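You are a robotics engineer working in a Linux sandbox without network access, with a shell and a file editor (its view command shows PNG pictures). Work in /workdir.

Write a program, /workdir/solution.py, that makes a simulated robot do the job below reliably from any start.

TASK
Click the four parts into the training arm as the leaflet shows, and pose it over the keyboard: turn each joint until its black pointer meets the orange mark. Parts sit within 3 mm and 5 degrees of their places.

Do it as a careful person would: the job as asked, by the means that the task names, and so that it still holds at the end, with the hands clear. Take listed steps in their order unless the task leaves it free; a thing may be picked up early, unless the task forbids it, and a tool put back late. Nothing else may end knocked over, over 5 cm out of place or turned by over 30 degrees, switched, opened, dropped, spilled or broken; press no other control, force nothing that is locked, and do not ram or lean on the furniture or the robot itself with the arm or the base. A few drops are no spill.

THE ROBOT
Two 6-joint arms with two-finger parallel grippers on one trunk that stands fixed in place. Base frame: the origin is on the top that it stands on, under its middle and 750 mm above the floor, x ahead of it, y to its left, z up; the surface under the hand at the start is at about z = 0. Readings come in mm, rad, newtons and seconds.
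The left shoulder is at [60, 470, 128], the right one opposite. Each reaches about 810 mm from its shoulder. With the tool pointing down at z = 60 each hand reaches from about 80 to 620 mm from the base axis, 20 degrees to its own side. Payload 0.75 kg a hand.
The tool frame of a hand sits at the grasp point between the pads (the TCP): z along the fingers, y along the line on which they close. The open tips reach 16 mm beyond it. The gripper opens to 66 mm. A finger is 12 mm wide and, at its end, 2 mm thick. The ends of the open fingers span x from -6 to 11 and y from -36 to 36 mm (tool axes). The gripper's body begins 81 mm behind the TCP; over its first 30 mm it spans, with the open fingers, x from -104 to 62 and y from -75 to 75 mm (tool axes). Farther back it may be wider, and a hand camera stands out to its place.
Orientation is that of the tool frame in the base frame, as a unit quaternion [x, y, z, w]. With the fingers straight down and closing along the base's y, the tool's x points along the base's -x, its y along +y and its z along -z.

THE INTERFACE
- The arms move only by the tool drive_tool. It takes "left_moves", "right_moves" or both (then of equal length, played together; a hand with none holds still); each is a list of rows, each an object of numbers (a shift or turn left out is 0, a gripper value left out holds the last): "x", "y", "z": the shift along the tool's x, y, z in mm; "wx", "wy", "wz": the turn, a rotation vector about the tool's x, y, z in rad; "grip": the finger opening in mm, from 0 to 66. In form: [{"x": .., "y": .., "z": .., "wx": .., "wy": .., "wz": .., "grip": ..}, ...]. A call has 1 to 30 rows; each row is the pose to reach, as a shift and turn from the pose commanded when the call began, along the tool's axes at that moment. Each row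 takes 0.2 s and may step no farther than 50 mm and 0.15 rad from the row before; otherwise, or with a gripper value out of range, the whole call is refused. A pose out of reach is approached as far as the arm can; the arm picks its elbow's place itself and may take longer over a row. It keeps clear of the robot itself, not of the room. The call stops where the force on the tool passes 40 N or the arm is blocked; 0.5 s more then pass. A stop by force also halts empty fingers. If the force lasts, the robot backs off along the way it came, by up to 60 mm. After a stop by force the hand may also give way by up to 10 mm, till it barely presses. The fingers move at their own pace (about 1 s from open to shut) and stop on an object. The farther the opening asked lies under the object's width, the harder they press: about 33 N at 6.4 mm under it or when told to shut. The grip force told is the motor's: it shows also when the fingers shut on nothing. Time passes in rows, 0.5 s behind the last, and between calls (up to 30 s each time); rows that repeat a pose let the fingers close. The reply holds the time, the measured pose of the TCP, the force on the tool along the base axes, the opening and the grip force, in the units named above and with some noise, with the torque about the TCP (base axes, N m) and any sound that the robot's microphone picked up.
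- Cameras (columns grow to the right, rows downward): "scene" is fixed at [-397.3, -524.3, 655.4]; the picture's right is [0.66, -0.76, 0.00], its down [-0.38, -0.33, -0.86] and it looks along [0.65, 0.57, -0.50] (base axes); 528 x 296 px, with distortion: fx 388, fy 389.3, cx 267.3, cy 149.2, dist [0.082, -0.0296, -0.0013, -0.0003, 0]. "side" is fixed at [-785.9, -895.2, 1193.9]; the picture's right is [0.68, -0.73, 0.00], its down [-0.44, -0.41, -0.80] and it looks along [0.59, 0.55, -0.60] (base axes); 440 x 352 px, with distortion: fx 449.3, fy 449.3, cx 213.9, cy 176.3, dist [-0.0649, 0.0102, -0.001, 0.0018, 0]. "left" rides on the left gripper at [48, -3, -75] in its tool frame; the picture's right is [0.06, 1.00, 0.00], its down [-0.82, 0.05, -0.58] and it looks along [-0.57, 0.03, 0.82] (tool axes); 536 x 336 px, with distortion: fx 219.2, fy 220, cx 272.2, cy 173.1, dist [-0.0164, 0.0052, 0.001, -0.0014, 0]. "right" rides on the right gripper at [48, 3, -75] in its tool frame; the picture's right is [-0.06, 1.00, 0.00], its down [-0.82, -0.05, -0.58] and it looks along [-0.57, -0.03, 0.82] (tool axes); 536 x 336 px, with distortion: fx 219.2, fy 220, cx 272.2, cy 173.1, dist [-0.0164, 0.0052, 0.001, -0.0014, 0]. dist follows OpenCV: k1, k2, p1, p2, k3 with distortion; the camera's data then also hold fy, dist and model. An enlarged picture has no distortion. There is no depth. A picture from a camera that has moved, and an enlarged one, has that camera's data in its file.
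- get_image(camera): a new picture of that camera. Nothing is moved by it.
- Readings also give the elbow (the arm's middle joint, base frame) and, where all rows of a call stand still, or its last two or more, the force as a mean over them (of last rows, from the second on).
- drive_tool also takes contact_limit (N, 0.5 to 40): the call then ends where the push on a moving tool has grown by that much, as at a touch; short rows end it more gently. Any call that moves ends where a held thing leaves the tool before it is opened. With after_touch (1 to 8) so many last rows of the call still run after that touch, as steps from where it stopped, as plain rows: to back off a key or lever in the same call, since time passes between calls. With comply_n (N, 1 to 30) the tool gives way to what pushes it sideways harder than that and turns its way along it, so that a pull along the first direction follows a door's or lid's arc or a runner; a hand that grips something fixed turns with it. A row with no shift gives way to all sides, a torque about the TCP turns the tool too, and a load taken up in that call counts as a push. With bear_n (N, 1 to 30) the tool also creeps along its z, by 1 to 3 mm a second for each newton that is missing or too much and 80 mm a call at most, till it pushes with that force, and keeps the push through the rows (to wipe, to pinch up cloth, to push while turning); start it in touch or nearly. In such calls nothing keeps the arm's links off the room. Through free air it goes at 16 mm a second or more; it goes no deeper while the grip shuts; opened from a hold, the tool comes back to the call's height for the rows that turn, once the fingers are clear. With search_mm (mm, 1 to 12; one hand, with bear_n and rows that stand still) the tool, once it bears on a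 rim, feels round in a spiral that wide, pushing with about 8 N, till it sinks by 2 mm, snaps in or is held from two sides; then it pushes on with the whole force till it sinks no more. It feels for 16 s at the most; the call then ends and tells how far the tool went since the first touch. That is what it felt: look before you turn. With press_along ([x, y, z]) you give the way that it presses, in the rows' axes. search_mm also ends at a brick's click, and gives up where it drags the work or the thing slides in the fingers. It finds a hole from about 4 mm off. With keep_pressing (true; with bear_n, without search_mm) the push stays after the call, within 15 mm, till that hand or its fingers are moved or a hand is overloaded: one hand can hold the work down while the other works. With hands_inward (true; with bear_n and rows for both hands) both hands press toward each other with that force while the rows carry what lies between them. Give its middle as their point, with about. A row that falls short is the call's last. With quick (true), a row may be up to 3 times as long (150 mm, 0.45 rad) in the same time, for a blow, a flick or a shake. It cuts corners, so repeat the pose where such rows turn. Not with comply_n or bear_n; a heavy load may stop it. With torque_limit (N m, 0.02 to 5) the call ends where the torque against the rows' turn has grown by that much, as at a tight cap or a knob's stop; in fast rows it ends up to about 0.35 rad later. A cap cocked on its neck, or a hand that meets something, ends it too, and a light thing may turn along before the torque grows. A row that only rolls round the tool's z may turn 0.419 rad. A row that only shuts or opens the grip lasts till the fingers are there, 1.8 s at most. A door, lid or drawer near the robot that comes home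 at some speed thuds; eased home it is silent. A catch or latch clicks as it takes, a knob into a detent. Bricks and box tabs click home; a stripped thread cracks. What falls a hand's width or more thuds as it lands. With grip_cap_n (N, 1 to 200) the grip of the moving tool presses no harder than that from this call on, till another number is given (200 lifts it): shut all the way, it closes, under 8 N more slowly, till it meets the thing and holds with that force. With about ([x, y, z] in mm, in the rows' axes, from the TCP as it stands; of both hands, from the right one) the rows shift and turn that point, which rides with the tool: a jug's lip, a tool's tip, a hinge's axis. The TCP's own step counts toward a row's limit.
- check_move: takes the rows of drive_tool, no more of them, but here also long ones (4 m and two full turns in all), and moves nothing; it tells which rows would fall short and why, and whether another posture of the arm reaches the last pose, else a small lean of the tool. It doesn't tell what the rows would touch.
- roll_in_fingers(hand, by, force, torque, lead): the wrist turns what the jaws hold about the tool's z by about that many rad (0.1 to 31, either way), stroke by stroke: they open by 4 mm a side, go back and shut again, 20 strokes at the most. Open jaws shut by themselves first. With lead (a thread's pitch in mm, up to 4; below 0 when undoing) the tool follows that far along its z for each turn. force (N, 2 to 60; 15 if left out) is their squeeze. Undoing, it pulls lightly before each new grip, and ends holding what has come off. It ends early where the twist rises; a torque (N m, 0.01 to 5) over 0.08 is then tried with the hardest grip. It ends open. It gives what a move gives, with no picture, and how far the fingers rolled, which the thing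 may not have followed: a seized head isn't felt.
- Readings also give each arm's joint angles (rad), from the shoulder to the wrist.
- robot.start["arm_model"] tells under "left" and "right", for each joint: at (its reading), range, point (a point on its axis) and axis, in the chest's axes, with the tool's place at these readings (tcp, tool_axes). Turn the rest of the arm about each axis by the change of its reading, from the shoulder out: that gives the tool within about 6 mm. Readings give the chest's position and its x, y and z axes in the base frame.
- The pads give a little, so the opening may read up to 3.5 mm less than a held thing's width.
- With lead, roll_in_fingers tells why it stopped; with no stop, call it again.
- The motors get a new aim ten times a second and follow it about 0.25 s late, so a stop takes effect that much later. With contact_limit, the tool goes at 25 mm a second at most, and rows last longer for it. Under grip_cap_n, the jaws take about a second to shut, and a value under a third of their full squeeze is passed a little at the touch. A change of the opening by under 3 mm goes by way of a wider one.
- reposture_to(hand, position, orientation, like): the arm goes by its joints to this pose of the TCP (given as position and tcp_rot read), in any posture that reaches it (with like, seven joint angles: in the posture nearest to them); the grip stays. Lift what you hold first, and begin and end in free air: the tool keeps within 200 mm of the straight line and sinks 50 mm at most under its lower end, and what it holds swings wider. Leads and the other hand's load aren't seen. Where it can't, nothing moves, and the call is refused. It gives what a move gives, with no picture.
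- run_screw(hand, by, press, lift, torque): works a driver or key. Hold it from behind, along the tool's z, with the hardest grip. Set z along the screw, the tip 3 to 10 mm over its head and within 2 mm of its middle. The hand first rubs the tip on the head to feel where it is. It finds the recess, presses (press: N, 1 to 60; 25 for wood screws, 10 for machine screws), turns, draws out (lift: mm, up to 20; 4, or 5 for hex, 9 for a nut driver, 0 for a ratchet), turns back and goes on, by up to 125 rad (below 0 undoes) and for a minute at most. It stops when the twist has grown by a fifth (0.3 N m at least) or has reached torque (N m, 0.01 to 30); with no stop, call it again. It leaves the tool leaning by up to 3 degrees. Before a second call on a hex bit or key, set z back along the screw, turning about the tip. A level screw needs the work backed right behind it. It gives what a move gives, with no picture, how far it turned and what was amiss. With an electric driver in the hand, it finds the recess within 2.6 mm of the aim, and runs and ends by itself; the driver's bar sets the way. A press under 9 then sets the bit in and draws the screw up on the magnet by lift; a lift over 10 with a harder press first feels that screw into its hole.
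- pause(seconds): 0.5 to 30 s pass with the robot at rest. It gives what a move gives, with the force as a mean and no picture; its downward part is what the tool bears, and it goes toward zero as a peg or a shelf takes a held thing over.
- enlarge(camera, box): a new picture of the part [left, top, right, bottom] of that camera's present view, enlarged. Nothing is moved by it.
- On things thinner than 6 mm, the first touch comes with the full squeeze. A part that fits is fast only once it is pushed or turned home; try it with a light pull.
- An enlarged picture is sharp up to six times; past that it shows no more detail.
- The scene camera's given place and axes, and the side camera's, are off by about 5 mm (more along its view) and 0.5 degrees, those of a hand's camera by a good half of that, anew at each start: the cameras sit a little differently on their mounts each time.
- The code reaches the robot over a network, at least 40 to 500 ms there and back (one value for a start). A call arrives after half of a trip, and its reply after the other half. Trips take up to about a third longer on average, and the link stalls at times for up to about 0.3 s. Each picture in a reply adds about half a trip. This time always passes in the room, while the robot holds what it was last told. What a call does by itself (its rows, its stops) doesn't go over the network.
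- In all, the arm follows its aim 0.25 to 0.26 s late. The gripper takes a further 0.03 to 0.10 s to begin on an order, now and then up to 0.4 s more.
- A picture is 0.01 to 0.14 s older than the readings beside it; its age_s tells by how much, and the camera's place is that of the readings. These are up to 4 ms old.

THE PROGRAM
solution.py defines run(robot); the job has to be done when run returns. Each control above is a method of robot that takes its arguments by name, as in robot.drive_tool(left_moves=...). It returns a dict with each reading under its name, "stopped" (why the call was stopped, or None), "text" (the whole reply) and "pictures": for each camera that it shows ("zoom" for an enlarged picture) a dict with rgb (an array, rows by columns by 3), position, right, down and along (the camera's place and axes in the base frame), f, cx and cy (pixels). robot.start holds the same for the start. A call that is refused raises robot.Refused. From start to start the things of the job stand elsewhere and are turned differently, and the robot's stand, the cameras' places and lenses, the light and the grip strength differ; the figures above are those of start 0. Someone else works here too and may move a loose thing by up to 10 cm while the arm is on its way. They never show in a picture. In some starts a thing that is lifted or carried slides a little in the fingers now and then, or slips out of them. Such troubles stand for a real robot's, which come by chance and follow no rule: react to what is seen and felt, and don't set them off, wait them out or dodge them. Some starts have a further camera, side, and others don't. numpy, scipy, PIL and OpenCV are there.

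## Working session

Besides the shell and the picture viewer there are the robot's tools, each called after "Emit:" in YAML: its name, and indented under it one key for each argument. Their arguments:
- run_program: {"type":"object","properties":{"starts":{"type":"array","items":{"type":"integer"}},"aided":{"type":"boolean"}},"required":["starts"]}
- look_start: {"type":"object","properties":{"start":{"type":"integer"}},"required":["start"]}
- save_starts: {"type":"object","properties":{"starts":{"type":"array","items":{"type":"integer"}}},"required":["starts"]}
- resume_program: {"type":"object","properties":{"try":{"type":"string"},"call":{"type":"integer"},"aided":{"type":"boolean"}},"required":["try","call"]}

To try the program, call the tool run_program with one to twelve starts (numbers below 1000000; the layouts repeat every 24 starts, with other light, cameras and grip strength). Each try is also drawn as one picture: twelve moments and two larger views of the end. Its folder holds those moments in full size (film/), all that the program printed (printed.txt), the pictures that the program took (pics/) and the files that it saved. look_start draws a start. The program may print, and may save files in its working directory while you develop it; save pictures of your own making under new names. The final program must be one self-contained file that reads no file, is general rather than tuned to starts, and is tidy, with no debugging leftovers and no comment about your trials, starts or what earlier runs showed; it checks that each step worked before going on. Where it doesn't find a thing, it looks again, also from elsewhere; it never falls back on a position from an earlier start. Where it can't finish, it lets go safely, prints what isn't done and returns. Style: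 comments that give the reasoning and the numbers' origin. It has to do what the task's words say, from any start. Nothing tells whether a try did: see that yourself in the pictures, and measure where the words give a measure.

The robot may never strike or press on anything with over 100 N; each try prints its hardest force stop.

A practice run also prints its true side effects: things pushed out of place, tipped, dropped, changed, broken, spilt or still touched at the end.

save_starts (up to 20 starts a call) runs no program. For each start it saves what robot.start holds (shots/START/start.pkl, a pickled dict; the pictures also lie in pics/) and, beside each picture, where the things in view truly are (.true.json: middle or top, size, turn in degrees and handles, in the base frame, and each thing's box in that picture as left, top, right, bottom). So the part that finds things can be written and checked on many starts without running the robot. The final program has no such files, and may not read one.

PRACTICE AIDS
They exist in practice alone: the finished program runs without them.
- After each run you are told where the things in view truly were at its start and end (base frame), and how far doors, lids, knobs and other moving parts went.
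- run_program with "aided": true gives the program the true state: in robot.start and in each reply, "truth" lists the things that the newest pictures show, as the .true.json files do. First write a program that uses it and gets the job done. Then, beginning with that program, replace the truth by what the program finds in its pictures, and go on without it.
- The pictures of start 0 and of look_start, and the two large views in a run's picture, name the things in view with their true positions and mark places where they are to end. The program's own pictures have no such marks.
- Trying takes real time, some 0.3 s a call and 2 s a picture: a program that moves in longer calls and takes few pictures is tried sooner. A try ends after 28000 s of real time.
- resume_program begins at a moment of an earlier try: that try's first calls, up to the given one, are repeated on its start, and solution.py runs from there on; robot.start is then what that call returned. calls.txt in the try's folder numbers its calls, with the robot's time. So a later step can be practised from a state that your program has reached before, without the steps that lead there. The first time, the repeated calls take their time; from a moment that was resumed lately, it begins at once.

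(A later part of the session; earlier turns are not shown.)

```bash
cd /workdir && wc -l src/*.py && cat src/70_job.py
```

```text
   70 src/10_geom.py
  140 src/20_arm.py
  287 src/25_vision.py
   85 src/30_things.py
   76 src/35_parts.py
  146 src/50_hand.py
  391 src/60_bench.py
  421 src/70_job.py
   22 src/90_run.py
 1638 total


# ---------------------------------------------------------------------------------------------
# The job.
# ---------------------------------------------------------------------------------------------

SPARE = 12.             # mm by which the fingers open wider than what they take
ON_MARK = np.array([1.5, 1.5, 2, 2])    # degrees; a mark is some 20 wide, and the short links' angles are seen to 1

# Grips on the end piece: the tool's pose in its frame, the width there and a cost that ranks them.
# Across the fork on the wrist's axis, the hand leads the first three joints. It turns the wrist from
# the side, by top and bottom: between the sockets, beyond the lamp, at the fork, or by the very
# edge between lamp and stylus.
AXIS_GRIPS = [(turn("y", lean) @ turn("z", flip) @ shift(-TIP[0]), 42., flip / 180)
              for lean in range(0, 360, 10) for flip in (0, 180)]
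SIDE_GRIPS = [(shift(x) @ turn("z", side * slant) @ turn("x", side * 90) @ turn("z", flip) @ shift(z=-back), width, 1.5 * k)
              for k, (x, width, back) in enumerate(((68, 21., 0), (84, 21., 0), (34, 24., 0), (71, 21., 24)))
              for side in (1, -1) for slant in (-30, -15, 0, 15, 22, 30, 40) for flip in (0, 180)]


def lean_of(tools):
    """Degrees between the fingers and straight down."""
    return np.degrees(np.arccos(np.clip(-tools[..., 2, 2], -1, 1)))


class Job(Bench):

    # ----- joints -----

    def grip_cost(self, grip, width, way):
        """How tight it gets for the hand if it comes in to this grip and leads the arm this way."""
        tools = [link_frames(self.plate, angles)[3] @ grip for angles in way]
        room = self.hand.room([tool @ shift(z=-back) for tool in tools[::len(tools) - 1] for back in (25, 50)] + tools,
                              furniture_solids(self.plate)[:1], width + SPARE).min()
        for k in (0, len(way) // 2, -1):
            if room > 1:
                with self.supposing(way[k]):
                    room = min(room, self.hand.room([tools[k] @ shift(z=-back) for back in (0, 25, 50)], self.solids(),
                                                    width + SPARE).min())
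        return 10 / room + lean_of(np.array(tools)).mean() / 40 if room > 1 else np.inf

    def swing(self, grips, goal):
        """Take hold of the end piece, lead it till the arm has these angles, and see how it stands."""
        hand = self.hand
        way = np.linspace(self.angles, goal, int(np.abs(goal - self.angles).max() / 4) + 2)
        costs = [self.grip_cost(grip, width, way) + rank for grip, width, rank in grips]
        if min(costs) == np.inf:
            raise Stuck("there is no room to take hold of the training arm")
        grip, width, _ = grips[np.argmin(costs)]
        tool = self.end @ grip
        self.go(tool @ shift(z=-50), width + SPARE)
        hand.settle(tool @ shift(z=-40))
        try:
            hand.settle(tool)
            hand.fingers(0)
            if abs(hand.opening - width + 1.5) > 3:
                raise Stuck("the fingers missed the training arm")
            # Along the closing fingers the arm has given way to the hand; across them it hasn't.
            off = unscrew(inv(tool) @ hand.pose) * [1, 0, 1, 0, 1, 0]
            tools = [link_frames(self.plate, angles)[3] @ grip @ screw(off) for angles in way[1:]]
            hand.drive(inverse(tools, hand.shoulder))
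            self.set_angles(goal)
            hand.settle(tools[-1], .8, 3, 6)
        finally:
            hand.fingers(width + SPARE)
            hand.line(hand.pose @ shift(z=-55), 10)
            self.see_arm()

    def turn_to_mark(self, last):
        """Bring the joints up to this one to their marks. Once the end piece carries parts it is
        harder to hold, and is taken again only if a pointer is clearly off."""
        trouble, due = "the %s doesn't come to its mark" % JOINTS[last], np.arange(4) <= last
        within = ON_MARK * (1.5 if any(part.on_end and part.seated for part in self.parts) else 1)
        for _ in range(6):
            wrong = due & (np.abs(self.angles - self.marks) > within)
            if not wrong.any():
                return
            goal = np.where(due, self.marks, self.angles)
            if wrong[:3].any():
                goal[3] = self.angles[3]
                if last == 1:       # the elbow gives way as the shoulder leans, or the wrist would meet the desk
                    goal[2] = np.clip(self.angles[1] + self.angles[2] - goal[1], *SCALES[2])
            try:
                self.swing(AXIS_GRIPS if wrong[:3].any() else SIDE_GRIPS, goal)
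            except Stuck as mishap:
                trouble = str(mishap)
                self.free_hand()
                self.see_arm()
        raise Stuck(trouble)

    # ----- choosing grasps -----

    def grasp_costs(self, part, pose, spare=SPARE, most_lean=65, hand=None):
        """What each of the part's grasps costs where it lies like this: little if the hand stands
        upright with room round it. The hand comes straight down, so the fingers close level."""
        tools, solids = pose @ part.grasps, [solid for solid in self.solids(part.name) if solid.name != "arm"]
        able = (lean_of(tools) < most_lean) & (np.abs(tools[:, 2, 1]) < .15)
        room = np.where(able, 100., 0)
        for z, width in product((0, 15, 35, 60, 90), set(part.widths)):
            these = (room > 1.5) & (part.widths == width)
            if these.any():
                room[these] = np.minimum(room[these], (hand or self.hand).room(shift(z=z) @ tools[these], solids, width + spare))
        return np.where(room > 1.5, 6 / np.maximum(room, 1) + (lean_of(tools) / 35) ** 2, np.inf)

    def effort(self, part, pose, angles):
        """The cost of the left hand's easiest grasp, if the part lay so and the training arm had these
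        angles. It is .5 in the open, and over 2 where the hand has to lean by 45 degrees."""
        with self.supposing(angles):
            return self.grasp_costs(part, pose, hand=self.left).min()

    def covered(self, part):
        """Whether posing the training arm will make the part hard to take, and much harder than now."""
        return self.effort(part, part.pose, self.marks) > max(2, self.effort(part, part.pose, self.angles) + 1)

    def seat_costs(self, part):
        """For each turn that leaves the part the same, what each grasp costs at its seat. At the end
        piece the camera has to be on the side of the tip, or the fork and the drum hide the socket."""
        costs = []
        for spin in part.turns:
            cost = self.grasp_costs(part, self.seat(part) @ spin, 8, part.most_lean)
            costs.append(cost + 4 * (1 - (part.seat @ spin @ part.grasps)[:, 0, 0]) * part.on_end)
        return np.array(costs)

    def stages(self, part):
        """Poses to set the part down in, at the four places on the desk that this hand and the left
        one can reach from the most sides, now and once the training arm is posed."""
        solids = [solid for solid in self.solids(part.name) + training_arm_solids(self.plate, self.marks)
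                  if solid.name not in ("desk", "arm")]

        def openness(spot):
            tools = [pointing(spot + [0, 0, 32], yaw, lean) for yaw in range(0, 360, 45) for lean in (-45, 0, 45)]
            return min(np.clip(hand.room(tools, solids, 40), 0, 30).sum() for hand in {self.hand, self.left})

        spots = []
        grid = apply(self.plate, list(product(range(-100, 221, 30), range(-300, 200, 30), [0])))
        for spot in sorted(grid, key=openness, reverse=True):
            if len(spots) < 4 and all(norm(spot - other) > 55 for other in spots):
                spots.append(spot)
        rests = [rest for rest in part.rests[:2] if apply(rest, part.points)[:, 2].min() < 1]
        if part.pose[2, 2] < .2:       # as it lies now; a round part may have rolled to any turn
            rests.append(part.resting(frame(part.pose[:3, :3])))
        return [shift(*spot) @ turn("z", yaw) @ rest for spot in spots for rest in rests for yaw in range(0, 360, 30)]

    def plan(self, part, aside):
        """The grasp to take now, and the pose in which to set the part down for a new grasp; None
        for that if it can go straight to its seat and isn't only to be set `aside`."""
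        here = self.grasp_costs(part, part.pose) + part.doubts
        direct = onward = np.inf * (here + 1) if aside else self.seat_costs(part).min(axis=0)
        if (here + direct).min() < 9:
            return np.argmin(here + direct), None
        stages = self.stages(part)
        costs = np.array([self.grasp_costs(part, stage) for stage in stages])
        if aside:       # upright if it can be, and easy to take again when its turn comes
            then = self.marks if part.on_end else self.angles
            via = costs + [[2 * self.effort(part, stage, then) + 4 * (stage[2, 2] < .9)] for stage in stages]
            onward = via.min(axis=0)
        else:
            for _ in range(3):      # each round allows one more setting down, at a cost of 4
                via = costs + 4 + (costs + onward).min(axis=1, keepdims=True)
                onward = np.minimum(direct, via.min(axis=0))
        k = np.argmin(here + onward)
        if here[k] + onward[k] == np.inf:
            part.lost = True        # a new look may show it a little differently
            raise Stuck("there is no room to take the %s" % part.name)
        return k, None if onward[k] == direct[k] else stages[np.argmin(via[:, k])]

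    # ----- carrying -----

    def over(self, tool, opening=None):
        """The lowest pose straight over this one at which the hand and its load are out of the
        clutter and of whatever they reach into here."""
        solids, joints = self.solids(clutter=True), inverse(tool, self.hand.shoulder)
        solids = solids[-1:] + [solid for solid in solids if self.hand.gaps(joints, [solid], opening)[0] < 1]
        poses = [shift(z=z) @ tool for z in range(35, 100, 10)]
        return poses[np.argmax(np.minimum(self.hand.room(poses, solids, opening), 8))]

    def rise(self):
        self.hand.line(self.over(self.hand.pose), 6)

    def pick(self, part, k):
        """Take the part with its grasp k; False if it isn't where it was seen any more."""
        hand, opening = self.hand, part.widths[k] + SPARE
        above = self.over(part.pose @ part.grasps[k], opening)
        self.go(above, opening)
        hand.settle(above, 3, tries=2)
        middle = apply(part.pose, part.middle)
        pose, share = self.refine([hand.picture(middle, 2.5)], part.name, part.shapes, part.pose, shift(*middle),
                                  (3, 3, .3, .3, .3, 1))
        if share < FOUND or norm(apply(pose, part.middle) - middle) > 5:
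            return False
        tool = pose @ part.grasps[k]
        hand.settle(shift(z=22) @ tool, 2, 6, 3)
        for height in (10, 0):
            hand.lower(TIP, apply(tool, TIP) + [0, 0, height], 1.)
        hand.fingers(0)
        if abs(hand.opening - part.widths[k] + 1.3) > 2.5:
            hand.fingers(opening)
            self.rise()
            return False
        hold = inv(hand.pose) @ pose
        hand.part, hand.hold = part, shift(y=-(hold @ part.grasps[k])[1, 3]) @ hold     # the fingers centre it
        hand.width, part.pose = hand.opening, pose
        self.rise()
        self.check_hold()
        return True

    def check_hold(self):
        """See how the part sits in the fingers. One picture tells depth only to about 3 mm, so that
        is kept unless the part fits better after a slide or a swing between the pads, or as well
        after a longer slide."""
        hand = self.hand
        if hand.opening < hand.width - 4:
            raise Stuck("the %s has slipped out of the fingers" % hand.part.name)
        picture = hand.picture(apply(hand.pose @ hand.hold, hand.part.middle), 2.5)
        picture.riders = picture.riders[:1]
        (kept, share), (slid, better) = (
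            self.refine([picture], hand.part.name, hand.part.shapes, hand.pose @ hand.hold, hand.pose @ shift(z=10), spread)
            for spread in ((1, 1, .3, 1, 1, 1), (5, 1, 5, 1, 8, 1)))
        way = norm(apply(slid, hand.part.middle) - apply(kept, hand.part.middle))
        hand.hold = inv(hand.pose) @ (slid if better > share + (.1 if way < 3.5 else -.05) else kept)

    def release(self):
        hand = self.hand
        hand.part.pose, hand.part = hand.pose @ hand.hold, None
        hand.fingers(hand.width + 10)
        self.rise()

    def put(self, pose):
        """Set the held part down."""
        hand, part = self.hand, self.hand.part
        self.go(self.over(pose @ inv(hand.hold)))
        self.check_hold()
        hand.settle(shift(z=15) @ pose @ inv(hand.hold), 2, 6)
        lowest = part.skin[np.argmin(apply(hand.pose @ hand.hold, part.skin)[:, 2])]
        floor = apply(pose, part.skin)[:, 2].min() + .5     # heights are seen to about that; it isn't to be pressed on
        hand.lower(apply(hand.hold, lowest), np.r_[apply(pose, lowest)[:2], floor], 1., 2)
        self.release()

    # ----- clicking in -----

    def press_in(self, part, spin):
        """Into a socket of the plate, which stands fast: the hand may feel for it and push."""
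        hand = self.hand
        seat = self.seat(part) @ spin
        self.go(self.over(shift(z=part.depth) @ seat @ inv(hand.hold)))
        for _ in range(3):
            self.check_hold()
            hand.settle(shift(z=part.depth + 12) @ seat @ inv(hand.hold), 2, 6)
            hand.lower(hand.hold[:3, 3], seat[:3, 3] + [0, 0, part.depth + 1.5], .8, 2)
            snaps = hand.snaps
            hand.drive([hand.joints] * 3, bear_n=15, search_mm=5, press_along=(-hand.pose[2, :3]).tolist())
            part.clicked = hand.snaps > snaps
            if part.clicked:
                return self.release()
            self.rise()
        raise Stuck("the %s doesn't click in" % part.name)

    def see_end(self, pictures, spread):
        self.end, share = self.refine(pictures, "end piece", END_PIECE, self.end, self.end @ shift(60), spread,
                                      (24, 16, 8, 4, 2, 2))
        if share < .5:
            raise Stuck("the end piece can't be made out")

    def watch_end(self):
        """The end piece gives way to a touch: see where it is now."""
        self.see_end([self.hand.picture(apply(self.end, (66, 0, END_TOP)), 2.5)], (.3, 1, 3, .3, .6, .6))

    def drop_in(self, part, spin):
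        """Into a socket of the end piece. A push would move the arm, so the part is aimed by sight
        and let go once it has entered."""
        hand, pictures = self.hand, []
        above = self.seat(part) @ shift(z=part.depth + 35) @ spin @ inv(hand.hold)
        aside = shift(*self.end[:3, :3] @ (-30, -8, 15)) @ above        # a second view tells the height
        if hand.go(aside, self.solids(clutter=True)):
            pictures.append(hand.picture(apply(self.end, (66, 0, END_TOP)), 2.5))
        self.go(above)
        pictures.append(hand.picture(apply(self.end, (66, 0, END_TOP)), 2.5))
        self.see_end(pictures, (3, 3, 3, .3, 1.7, .6))
        self.check_hold()
        for _ in range(4):
            mouth = self.seat(part) @ shift(z=part.depth) @ spin
            hand.settle(mouth @ shift(z=14) @ inv(hand.hold), 2, 6)
            for height, within in ((7, 1.), (3, .6), (1, .4)):
                hand.lower(hand.hold[:3, 3], apply(self.seat(part), (0, 0, part.depth + height)), within, 1.)
                self.watch_end()
            for height in (-1.5,) if part.depth < 20 else (-4, -12, -30, -52):
                hand.lower(hand.hold[:3, 3], apply(self.seat(part), (0, 0, part.depth + height)), 1., 1.)
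                self.watch_end()
            miss = apply(inv(self.seat(part) @ shift(z=part.depth)), apply(hand.pose, hand.hold[:3, 3]))
            log("   miss", np.round(miss, 2).tolist())
            if np.abs(miss[:2]).max() < .6 or miss[2] < -4:
                return self.release()
            self.rise()
            self.check_hold()
        raise Stuck("the %s doesn't find its socket" % part.name)

    def inspect(self, part):
        """From two sides: how far the part stands proud of its seat, or None if it isn't in it.
        If it is caught askew at the socket, part.pose says how; if it is gone, where it may be."""
        pictures, part.seated = [], True
        for tilt in (55, 45):
            pictures.append(self.look(apply(self.seat(part), (0, 0, part.depth + 5)), 170, 2.4, tilt, pictures))
        if part.on_end:
            self.see_end(pictures, (3, 3, 4, .3, 2, .6))
        seat, part.seated = self.seat(part), False
        mouth = seat @ shift(z=part.depth)
        poses = [mouth @ turn("z", towards) @ turn("y", tilt) @ turn("z", -towards)
                 for tilt in (0, 12, 25, 40) for towards in range(0, 360, 30 if tilt else 360)]
        shifts = np.array(list(product(np.arange(-9, 10, 1.5), np.arange(-9, 10, 1.5), np.linspace(-part.depth, 0, 11))))
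        pose, share = self.fit_part(part, pictures, seat, (1.5, 1.5, 3, 2, 2, 1))
        if share < .6:
            askew = match(pictures, part.shapes, poses, part.middle, shifts)
            pose, share = max((pose, share), self.fit_part(part, pictures, askew, (2, 2, 3, 5, 5, 1)), key=lambda pair: pair[1])
        off = inv(seat) @ pose
        part.seated = share > .5 and norm(off[:2, 3]) < 1.5 and off[2, 2] > np.cos(np.radians(4)) and off[2, 3] < part.depth / 2
        part.pose, part.lost = pose, share <= .5
        return off[2, 3] if part.seated else None

    def press_home(self, part, proud):
        """With the shut fingertips on its top, a millimetre at a time till it snaps."""
        hand, snaps = self.hand, self.hand.snaps
        top = apply(self.seat(part), part.top)
        tool = pointing(top, heading(self.end) + 180) @ shift(*-TIP)
        self.go(shift(z=proud + 35) @ tool, 0)
        self.watch_end()
        top = apply(self.seat(part), part.top)
        hand.settle(shift(z=proud + 14) @ tool, 2, 6)
        for height in np.r_[proud + 6, np.arange(proud + 1, -5, -1)]:
            hand.lower(TIP, top + [0, 0, height], 1., 1.)
            if hand.snaps > snaps:
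                part.clicked = True
                break
        self.rise()

    def bring(self, part, aside=False):
        """Take the part from where it lies, and into its socket or to a better lie."""
        k, stage = self.plan(part, aside)
        spin = part.turns[np.argmin(self.seat_costs(part)[:, k])]
        part.seated = part.clicked = False
        try:
            if not self.pick(part, k):
                part.lost = True
            elif stage is not None:
                self.put(stage)
                part.lost = True
            else:
                (self.drop_in if part.on_end else self.press_in)(part, spin)
        except Stuck:
            alike = Rotation.from_matrix(part.grasps[:, :3, :3] @ part.grasps[k, :3, :3].T).magnitude() < np.radians(22)
            part.doubts[alike] += 1
            raise

    def get_at(self, part):
        """The left hand has no room at the part. If the posed training arm is in the way, it is
        swung aside for a while; otherwise the right hand fetches the part."""
        for turret in (45, 60, 90):
            goal = np.r_[turret, self.angles[1:]]
            if part.on_end and self.effort(part, part.pose, goal) < 4:
                return self.swing(AXIS_GRIPS, goal)
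        self.change_to(self.right)
        if self.right.spare:
            self.calibrate_right(part)
        if self.identify(part, apply(part.pose, part.middle)):
            self.bring(part, aside=True)
        part.lost = True

    def free_hand(self):
        """After a mishap: put back what is still held, and get the hand up into free air."""
        hand = self.hand
        hand.note(hand.robot.pause(seconds=.5))
        if hand.part:
            hand.part.lost = True
            if hand.opening > hand.width - 4:
                self.rise()
                return self.put(hand.part.pose)
            hand.part.pose, hand.part = hand.pose @ hand.hold, None
        if hand.gaps(hand.joints, self.solids(clutter=True))[0] < 8:
            self.rise()

    def persist(self, step, part):
        """Repeat a step till it finds its work done. Whatever happens to the part on the way, the
        next round goes on from where it then is."""
        trouble = "the %s doesn't get to its place" % part.name
        for _ in range(14):
            try:
                self.change_to(self.left)
                if step(part):
                    return
            except Stuck as mishap:
                trouble = str(mishap)
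                with suppress(Stuck):
                    self.free_hand()
                if self.hand.part:
                    break
        raise Stuck(trouble)

    def uncover(self, part):
        """A part that would lie under the posed training arm is set aside first."""
        if part.lost:
            self.find(part)
        if not self.covered(part):
            return True
        self.bring(part, aside=True)

    def click_in(self, part):
        """One step toward the part's seat; True once it has snapped in and is seen to sit there."""
        if apart(self.seat(part), part.pose)[0] < part.depth + 25:
            proud = self.inspect(part)
            if proud is not None and part.clicked and proud < 2:
                return True
            if proud is not None and part.on_end:
                return self.press_home(part, proud)
        if part.lost:
            self.find(part)
        if self.effort(part, part.pose, self.angles) == np.inf:
            self.get_at(part)
        elif not part.on_end:
            self.bring(part)
        elif self.uncover(part):
            self.turn_to_mark(3)
            self.bring(part)
```

```bash
cd /workdir && cat src/60_bench.py src/90_run.py
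```

```text
# ---------------------------------------------------------------------------------------------
# The bench: finding out where everything is, with the working hand's camera.
# ---------------------------------------------------------------------------------------------

# What a calibration solves for, and how far each may be off: the height (mm) and lean (rad) of the
# arm's root, five joints' offsets, the camera on its mount, the plate's x, y and heading (degrees).
CALIBRATION = np.r_[3, .006, .006, [.035] * 5, [3] * 3, [.004] * 3, 300, 300, 30]
# The share of a part's outline that has to show. The black battery mirrors the desk and shows as
# little as .45; an outline laid 8 mm or more beside a part finds under .3.
FOUND = .36
ARM_NAMES = ("turret", "upper link", "fore link", "end piece")


def viewpoint(point, distance, azimuth, tilt, upside_down):
    """The tool's pose for seeing a point 14 degrees off the tool's z, clear of the fingertips."""
    tool = pointing(point, azimuth + 180, 14 + tilt) if upside_down else pointing(point, azimuth, 14 - tilt)
    return tool @ shift(*-apply(shift(48, 0, -75) @ turn("y", -14), (0, 0, distance)))


class Bench:
    def __init__(self, robot):
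        self.left, self.right = Hand(robot, "left"), Hand(robot, "right")
        self.hand, self.other = self.left, self.right
        self.parts = kit()
        self.plate = self.angles = self.marks = self.rack = None
        self.end = None         # the end piece's pose, as last seen from close by
        self.overview = []

    def seat(self, part):
        return (self.end if part.on_end else self.plate) @ part.seat

    def placed(self):
        """The parts that aren't in the hand, each with its pose."""
        return [(part, self.seat(part) if part.seated else part.pose) for part in self.parts
                if part is not self.hand.part and (part.seated or not part.lost)]

    def things(self):
        """Shapes and pose of all that has been seen, by name."""
        things = {part.name: (part.shapes, pose) for part, pose in self.placed()}
        things.update(zip(ARM_NAMES, zip(LINKS, link_frames(self.plate, self.angles)[:3] + (self.end,))))
        things["plate"] = PLATE_BODY, self.plate
        if self.rack is not None:
            things["rack"] = RACK, self.rack
        return things

    def solids(self, but=None, clutter=False):
        """What the arm keeps clear of. The clutter is a layer over the desk as high as a loose part
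        may stand, for one can be moved at any time; at first it covers the folded training arm."""
        solids = self.other.bulk()
        if self.angles is None:
            solids += furniture_solids(shift(170, 160)) + furniture_solids(shift(170, 260))
        else:
            solids += furniture_solids(self.plate) + training_arm_solids(self.plate, self.angles)
            for name, (shapes, pose) in self.things().items():
                if name not in ARM_NAMES + ("plate", but):
                    solids += solids_of(name, shapes, pose)
        if clutter:
            height = 270 if self.angles is None else 110 if self.rack is None else 55
            solids.append(Solid("clutter", np.eye(4), (30, -200, 0), (430, 380, height)))
        return solids

    def go(self, goal, grip=None):
        if not self.hand.go(goal, self.solids(clutter=True), grip):
            raise Stuck("there is no free way for the hand")

    def change_to(self, hand):
        """Work on with this hand; the one that has worked so far waits at its own side."""
        if hand is not self.hand:
            self.go(pointing((170, 400 if self.hand is self.left else -400, 300), 0))
            self.hand, self.other = self.other, self.hand

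    def look(self, point, distance, zoom, tilt, unlike=(), azimuths=range(0, 360, 15)):
        """A picture of a point, at about this tilt from straight down, with nothing in the way and
        from another side than the pictures `unlike`."""
        hand, solids = self.hand, self.solids(clutter=True)
        options = list(product((distance, 1.25 * distance), azimuths, tilt + np.array([0, -10, 10, -20]), (0, 1)))
        poses = np.array([viewpoint(point, *option) for option in options])
        far, _, tilts, _ = np.array(options).T
        eyes = (poses @ hand.mount)[:, :3, 3]
        cost = far / distance * 6 + np.abs(tilts - tilt) / 8
        cost += norm((inverse(poses, hand.shoulder) - hand.joints) * JOINT_REACH, axis=1) / 500
        for picture in unlike:
            before = picture.camera[:3, 3] - point
            cost += 8 * ramp((eyes - point) @ before / far / norm(before), .5, 1) ** 2
        round_it = point + lathe((12, 0))[::9]
        rays = round_it + np.linspace(.05, .9, 30)[:, None, None, None] * (eyes[:, None] - round_it)
        blocked = [(solid.distance(rays) < 0).any(axis=0) for solid in solids[:-1] if solid.distance(point) > 0
                   and solid.name != "desk"]
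        cost += 12 * np.any(blocked, axis=0).mean(axis=1)
        able = hand.room(poses, solids, 66) > 22
        for k in np.flatnonzero(able)[np.argsort(cost[able])][:6]:
            if hand.go(poses[k], solids, 66):
                return hand.picture(point, zoom)
        raise Stuck("the camera can't get a view")

    def refine(self, pictures, name, shapes, pose, pivot, spread, reaches=(16, 8, 4, 2, 2)):
        """A thing's pose fitted to the pictures, and the share of its outline that was found.
        `spread` is how far it may be off, in mm and degrees about the frame `pivot`."""
        others = [(unsought(others), at) for other, (others, at) in self.things().items() if other != name]

        def moved(x):
            return pivot @ screw(x) @ inv(pivot) @ pose

        x, share = fit(lambda x: [(picture, picture.facing([(shapes, moved(x))] + others)) for picture in pictures],
                       np.zeros(6), np.r_[spread[:3], np.radians(spread[3:])], reaches)
        return moved(x), share

    # ----- the robot's own errors, and the training arm -----

    def adopt(self, x):
        """Take over the numbers of a calibration, and the training arm's angles if they follow."""
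        hand = self.hand
        hand.shoulder = hand.told_shoulder @ screw([0, 0, x[0], x[1], x[2], 0])
        hand.offsets, hand.mount = np.r_[0, x[3:8]], hand.told_mount @ screw(x[8:14])
        plate = shift(*x[14:16]) @ turn("z", x[16])
        if hand is self.left:
            self.plate = plate
        else:       # the left hand's measures stand, so the right arm's root is moved to agree with them
            hand.shoulder = self.plate @ inv(plate) @ hand.shoulder
        if len(x) > 17:
            self.set_angles(x[17:])

    def set_angles(self, angles):
        self.angles, self.end = np.array(angles, float), link_frames(self.plate, angles)[3]

    @contextmanager
    def supposing(self, angles):
        """For a while, take the training arm to have these angles."""
        known = self.angles, self.end
        self.set_angles(angles)
        try:
            yield
        finally:
            self.angles, self.end = known

    def calibrate(self, pictures, x):
        """The hand's readings are off by up to 25 mm, nearly all of it from steady offsets of the
        joints. The plate and the hand's own fingers, seen from many sides, give these."""
        pictures = [copy(picture) for picture in pictures]
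        for picture in pictures:
            picture.riders = [(finger_shapes(picture.opening, "black"), np.eye(4))]

        def scene(x):
            self.adopt(x)
            things = [(PLATE, self.plate)] + (list(self.things().values()) if len(x) > 17 else [])
            return [(picture, picture.facing(things)) for picture in pictures]

        x, share = fit(scene, x, np.r_[CALIBRATION, [5] * 4][:len(x)], (16, 8, 4, 2, 2), np.r_[np.zeros(14), x[14:]])
        self.adopt(x)
        return x, share

    def find_plate(self):
        """From high above the training arm: pictures of its white plate, and a first calibration."""
        corners = PLATE[0].points
        guess = shift(200, 200) if self.plate is None else self.plate
        pictures, sightings, aim = [], [], apply(guess, (0, 0, PLATE_TOP))
        free = np.eye(17)[np.r_[:8, 14:17]]     # the sightings are too rough to tell about the camera's mount

        def misses(x):
            self.adopt(x @ free)
            return np.concatenate([(picture.project(apply(inv(picture.camera) @ self.plate, corners)) - pixels).ravel() / 3
                                   for picture, pixels in sightings] + [x[:8] / CALIBRATION[:8]])

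        for _ in range(12):
            pictures.append(self.look(aim, 420, 1.3, 30, pictures[-4:]))
            cells, white, count = desk_map(pictures[-1:], [], PLATE_TOP, lambda rgb: likeness(rgb, "white"))
            white = ramp(white / np.percentile(white[count > 0], 99), .3, .55)
            plate, merit = find_slab(cells, (white - .4) * count * (cells[..., 1] > -50), (75, 75), range(-30, 31, 3))
            # The white links hide part of the plate; under .3 of merit they have misled the search.
            if merit > .3 and (not sightings or norm(apply(plate, (0, 0, PLATE_TOP)) - aim) < 90):
                aim = apply(plate, (0, 0, PLATE_TOP))
                sightings.append((pictures[-1], pictures[-1].project(apply(inv(pictures[-1].camera) @ plate, corners))))
            if len(sightings) >= 2 and len(pictures) >= 4:
                x = least_squares(misses, np.r_[np.zeros(8), aim[:2], 0], x_scale=free @ CALIBRATION, loss="soft_l1").x
                x, share = self.calibrate(pictures, x @ free)
                if share > .65:         # .8 when it is right; a fit that has caught on wrong edges gives .5
                    self.hand.spare, self.hand.gains = 0., self.white_balance(pictures)
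                    return pictures, x
                self.adopt(np.r_[np.zeros(14), guess[:2, 3], heading(guess)])
        raise Stuck("the training arm's plate isn't to be seen")

    def white_balance(self, pictures):
        """The gains that give the plate the slightly warm white for which `likeness` is made."""
        spots = apply(self.plate, list(product(range(-70, 71, 5), range(-70, 71, 5), [PLATE_TOP])))
        rgb = np.hstack([picture.sample(picture.project(apply(inv(picture.camera), [spots]))) for picture in pictures])[0]
        rgb = rgb[likeness(rgb, "white") > .4]
        white = np.median(rgb[rgb.max(axis=1) <= max(252, np.percentile(rgb.max(axis=1), 10))], axis=0)    # not burnt out
        return self.hand.gains * [1.03, 1, .94] * white[1] / white

    def rough_angles(self, pictures):
        """To 7.5 degrees, the angles at which balls round the purple bodies take in the most purple
        pixels for their size: first without the end piece, then with it for the best 300."""
        balls = [(0, (0, 0, 34), 36), (1, (0, 0, 0), 28), (2, (0, 0, 0), 28), (3, (0, 0, 0), 28),
                 (3, (54, 0, 0), 19), (3, (84, 0, 0), 19)]

        def ranked(options, balls):
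            links = np.array([link_frames(self.plate, angles) for angles in options])
            merit = np.zeros(len(options))
            for picture in pictures:
                pixels = 5 * np.argwhere(likeness(picture.rgb[::5, ::5], "purple") > .5)[:, ::-1]
                rays = np.c_[(pixels - picture.centre) / picture.f, np.ones(len(pixels))]
                rays /= norm(rays, axis=1, keepdims=True)
                taken = False
                for link, point, radius in balls:
                    at = apply(inv(picture.camera), links[:, link, :3] @ np.r_[point, 1])
                    squared = np.sum(at ** 2, axis=1)
                    taken = taken | (squared[:, None] - (at @ rays.T) ** 2 < radius ** 2)
                    merit -= .2 * np.pi * (radius * picture.f / 5) ** 2 / squared / (len(rays) + 30)
                merit += taken.sum(axis=1) / (len(rays) + 30)
            return [options[k] for k in np.argsort(-merit)]

        steps = [np.arange(low, high + 1, 7.5) for low, high in SCALES]
        options = ranked(list(product(*steps[:3], [0])), balls[:4])[:300]
        return ranked([angles[:3] + (wrist,) for angles in options for wrist in steps[3]], balls)[0]

    def fit_angles(self, pictures, angles):
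        """The training arm's angles from a guess; True if the pictures bear them out."""
        def scene(angles):
            self.set_angles(angles)
            things = [(shapes if name in ARM_NAMES[1:] else unsought(shapes), pose)
                      for name, (shapes, pose) in self.things().items()]
            return [(picture, picture.facing(things)) for picture in pictures]

        before = self.angles, self.end
        angles, share = fit(scene, angles, [4] * 4, (24, 16, 8, 4, 2, 2))
        self.set_angles(angles)
        if share < .45:         # the dials hide a third of the purple outline; a wrong pose finds under .4
            self.angles, self.end = before
        return share >= .45

    def read_mark(self, joint, pictures):
        """The angle at which a joint's pointer would lie on the middle of the orange mark, or None.
        The pointer is on the link's back end; a drum has a dial on each face."""
        degrees = np.arange(SCALES[joint][0] - 12, SCALES[joint][1] + 12.1)
        links = [link_frames(self.plate, np.where(np.arange(4) == joint, d, self.angles))[joint] for d in degrees]
        pointer = list(product((-18, -20.5), (-16.2, 16.2), [0]) if joint else product((-41, -43.5), [0], [PLATE_TOP + .2]))
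        points = np.array([apply(link, pointer) for link in links])
        orange = shown = 0
        for picture in pictures:
            eye = apply(inv(links[0]), picture.camera[:3, 3])
            square_on = (eye[1 if joint else 2] / norm(eye)) ** 4
            like, shows = picture.colour_at(points, "orange", self.things().values())
            orange, shown = orange + square_on * like.sum(axis=1), shown + square_on * shows.sum(axis=1)
        orange /= np.maximum(shown, .3)
        orange = np.maximum(orange - .3, 0) * (np.abs(degrees - degrees[orange.argmax()]) < 20)
        if np.count_nonzero(orange) < 9:
            return None
        mark = orange @ degrees / orange.sum()
        return 15. * round(mark / 15) if abs(mark - 15 * round(mark / 15)) < 3.5 else mark       # on a tick

    def dial_view(self, joint, unlike):
        """A close picture of a joint's dial."""
        link = link_frames(self.plate, self.angles)[joint]
        if joint == 0:
            return self.look(apply(link, (-25, 0, PLATE_TOP)), 260, 2, 40, unlike)
        sides = [self.angles[0] + side + off for side in (-90, 90) for off in range(-45, 46, 15)]
        return self.look(link[:3, 3], 210, 2.2, 55, unlike, sides)

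    def get_bearings(self):
        """Calibrate, get the right arm out of the way, and read the training arm's angles and marks."""
        self.left.line(shift(z=max(320 - self.left.pose[2, 3], 0)) @ self.left.pose, grip=66)
        pictures, x = self.find_plate()
        most = len(pictures) + 4
        while not self.fit_angles(pictures, self.rough_angles(pictures)):
            if len(pictures) == most:
                raise Stuck("the training arm's pose can't be made out")
            pictures.append(self.look(apply(self.plate, (0, 0, 100)), 380, 1.3, 40, pictures))
            x, _ = self.calibrate(pictures, x)
        x, _ = self.calibrate(pictures, np.r_[x, self.angles])
        if self.right.pose[1, 3] > -300:
            self.hand, self.other = self.right, self.left
            self.change_to(self.left)
        close = []
        for tilt in (25, 45, 30, 50):
            close.append(self.look(apply(self.plate, (-10, 0, PLATE_TOP)), 290, 2, tilt, close))
        x, _ = self.calibrate(pictures + close, x)
        for attempt in range(3):
            close += [self.dial_view(joint, close[-1:]) for joint in range(4)]
            x, share = self.calibrate(pictures + close, x)
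            self.marks = [self.read_mark(joint, close) for joint in range(4)]
            if share > .7 and None not in self.marks:
                self.marks = np.array(self.marks)
                return
        raise Stuck("the training arm's pose or its marks can't be made out")

    def calibrate_right(self, part):
        """The right hand only fetches a part that the left can't reach. It is calibrated by what
        the left has measured: the plate, the rack and that part."""
        pictures, x = self.find_plate()
        for point in list(apply(self.rack, [(-60, 0, 17), (40, 0, 17)])) + [apply(part.pose, part.middle)] * 3:
            pictures.append(self.look(point, 260, 1.5, 35, pictures[-2:]))
            with self.supposing(self.angles):
                x, _ = self.calibrate(pictures, np.r_[x[:17], self.angles])

    def see_arm(self):
        """Measure the training arm's angles anew; search for them if they aren't near the last ones."""
        pictures, middle = [], apply(link_frames(self.plate, self.angles)[2], (100, 0, 0))
        for attempt in range(3):
            for tilt in (50, 40):
                pictures.append(self.look(middle, 270, 1.6, tilt, pictures))
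            if self.fit_angles(pictures, self.angles) or self.fit_angles(pictures, self.rough_angles(pictures)):
                return
        raise Stuck("the training arm's pose can't be made out")

    # ----- the rack and the loose parts -----

    def hiders(self, but=None):
        return [([Shape(block(-solid.half - 2, solid.half + 2))], solid.pose) for solid in self.solids(but)
                if solid.name not in ("desk", "rack", "plate")]

    def survey(self):
        """Pictures of all the free desk round the plate, and from them the rack's pose."""
        earlier, self.overview = self.overview, []
        for k, (x, y) in enumerate(((150, 90), (150, -100), (130, -260), (-50, -270), (-70, -130), (-40, 110))):
            self.overview.append(self.look(apply(self.plate, (x, y, 0)), 380, 1.5, 25, self.overview[-1:] + earlier[k:k + 1]))
        cells, grey, count = desk_map(self.overview, self.hiders(), 17, lambda rgb: likeness(rgb, "plain"))
        rack, _ = find_slab(cells, (grey - .5) * (count > 0), (125, 35), range(-90, 90, 3))
        tube = [(100, 0, z) for z in range(45, 80, 5)]
        rack = max((rack, rack @ turn("z", 180)), key=lambda pose: sum(
            picture.colour_at(apply(pose, tube), "plain")[0].sum() +
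            3 * picture.colour_at(apply(pose @ shift(z=25), tube), "yellow")[0].sum() for picture in self.overview))
        rack, share = self.refine(self.overview, "rack", RACK, rack, rack, (4, 4, .1, .1, .1, 3), (8, 4, 2))
        if share > .5:
            self.rack = rack

    def likely_places(self, part):
        """Spots of the survey that stand out from their surroundings as the part would, best first."""
        places, hiders = [], self.hiders(part.name)
        for height in {round(apply(rest, part.middle)[2] / 15) * 15 + 5 for rest in part.rests}:
            cells, signs, count = desk_map(self.overview, hiders, height, part.signs)
            seen = np.float32(count > 0)
            near, round_it = (cv2.GaussianBlur(signs * seen, (0, 0), mm / CELL) /
                              (cv2.GaussianBlur(seen, (0, 0), mm / CELL) + .15) for mm in (8, 25))
            merit = (near - round_it) * np.minimum(count, 2) / 2
            peaks = (merit == cv2.dilate(merit, np.ones((15, 15)))) & (merit > .03)
            places += zip(merit[peaks], cells[peaks])
        places = [place for _, place in sorted(places, key=lambda pair: -pair[0])]
        return [place for k, place in enumerate(places) if all(norm((place - p)[:2]) > 30 for p in places[:k])][:4]

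    def fit_part(self, part, pictures, pose, spread):
        """Like refine; an outline doesn't count unless the part's bright colour is where it belongs."""
        pose, share = self.refine(pictures, part.name, part.shapes, pose, shift(*apply(pose, part.middle)), spread)
        bright = [shape.points.mean(axis=0) + (x, 0, 0) for shape in part.shapes if shape.colour == part.colour
                  for x in (-5, 0, 5)]
        seen = max(picture.colour_at(apply(pose, bright), part.colour)[0].max() for picture in pictures)
        return pose, share if seen > .4 else share / 2

    def identify(self, part, place):
        """Look for the part at a place from close by; True if it is there."""
        pictures = []
        for tilt in (35, 50):
            pictures.append(self.look(place, 180, 2.6, tilt, pictures))
        # It may stand on the desk, in a pocket of the rack or on it, in a socket of the plate or on it.
        shifts = np.array(list(product(np.arange(-30, 31, 1.5), np.arange(-30, 31, 1.5), (0, 7, 14, 17, 26))))
        under = shifts + place * [1, 1, 0] - [0, 0, 1]
        bases = [solid for solid in self.solids() if solid.name in ("desk", "rack", "plate")]
        shifts = shifts[np.any([solid.distance(under) < 0 for solid in bases], axis=0)]
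        fits = []
        for rest in part.rests:
            poses = [shift(*place[:2]) @ turn("z", yaw) @ rest for yaw in range(0, 360, 12)]
            tilt = 1 if rest[2, 2] > .9 else 4
            resting = match(pictures, part.shapes, poses, part.middle, shifts)
            pose, share = self.fit_part(part, pictures, resting, (4, 4, 2, tilt, tilt, 8))
            # Seen from one side, a box fits in two lies; the wrong one has to float or sink for that.
            afloat = abs(apply(pose, part.middle)[2] - apply(resting, part.middle)[2])
            fits.append((share - .04 * max(afloat - 1.5, 0), pose, share, tilt))
        _, pose, share, tilt = max(fits, key=lambda found: found[0])
        if share < FOUND:
            return False
        # A low view shows the foot, whose turn counts for the lamp; three starts cover a quarter turn.
        pictures.append(self.look(apply(pose, part.middle), 150, 3.5, 60, pictures))
        pose, share = max((self.fit_part(part, pictures, pose @ turn("z", spin), (2, 2, 2, tilt, tilt, 10))
                           for spin in (0, 30, -30)), key=lambda pair: pair[1])
        if share > FOUND:
            part.pose, part.lost = pose, False
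        return share > FOUND

    def find(self, part):
        """Look for a lost part where it last was, or under that; then survey anew and follow the hints."""
        if part.pose is not None:
            place, standing = apply(part.pose, part.middle), apply(part.rests[0], part.middle)
            if self.identify(part, np.r_[place[:2], min(place[2], standing[2] + PLATE_TOP)]):
                return
        for attempt in range(3):
            if attempt or part.pose is not None or not self.overview:
                self.survey()
            if self.rack is not None and any(self.identify(part, place) for place in self.likely_places(part)):
                return
        raise Stuck("the %s isn't to be found" % part.name)


def run(robot):
    job = Job(robot)
    radio, battery, lamp, stylus = job.parts
    steps = [("finding the training arm and its marks", job.get_bearings)]
    steps += [("finding the " + part.name, job.find, part) for part in (stylus, lamp, radio, battery)]
    steps += [("clicking in the " + part.name, job.persist, job.click_in, part) for part in (radio, battery)]
    steps += [("getting the lamp out from under the training arm's place", job.persist, job.uncover, lamp)]
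    steps += [("turning the " + name, job.turn_to_mark, joint) for joint, name in enumerate(JOINTS)]
    for part in (lamp, stylus):
        steps += [("clicking in the " + part.name, job.persist, job.click_in, part),
                  ("checking the pointers after that", lambda: (job.see_arm(), job.turn_to_mark(3)))]
    for k, (_, step, *arguments) in enumerate(steps):
        try:
            step(*arguments)
        except Stuck as trouble:
            print("Not done: %s (%s)." % ("; ".join(step[0] for step in steps[k:]), trouble))
            with suppress(Stuck):
                job.free_hand()
            return
    print("Done.")
```

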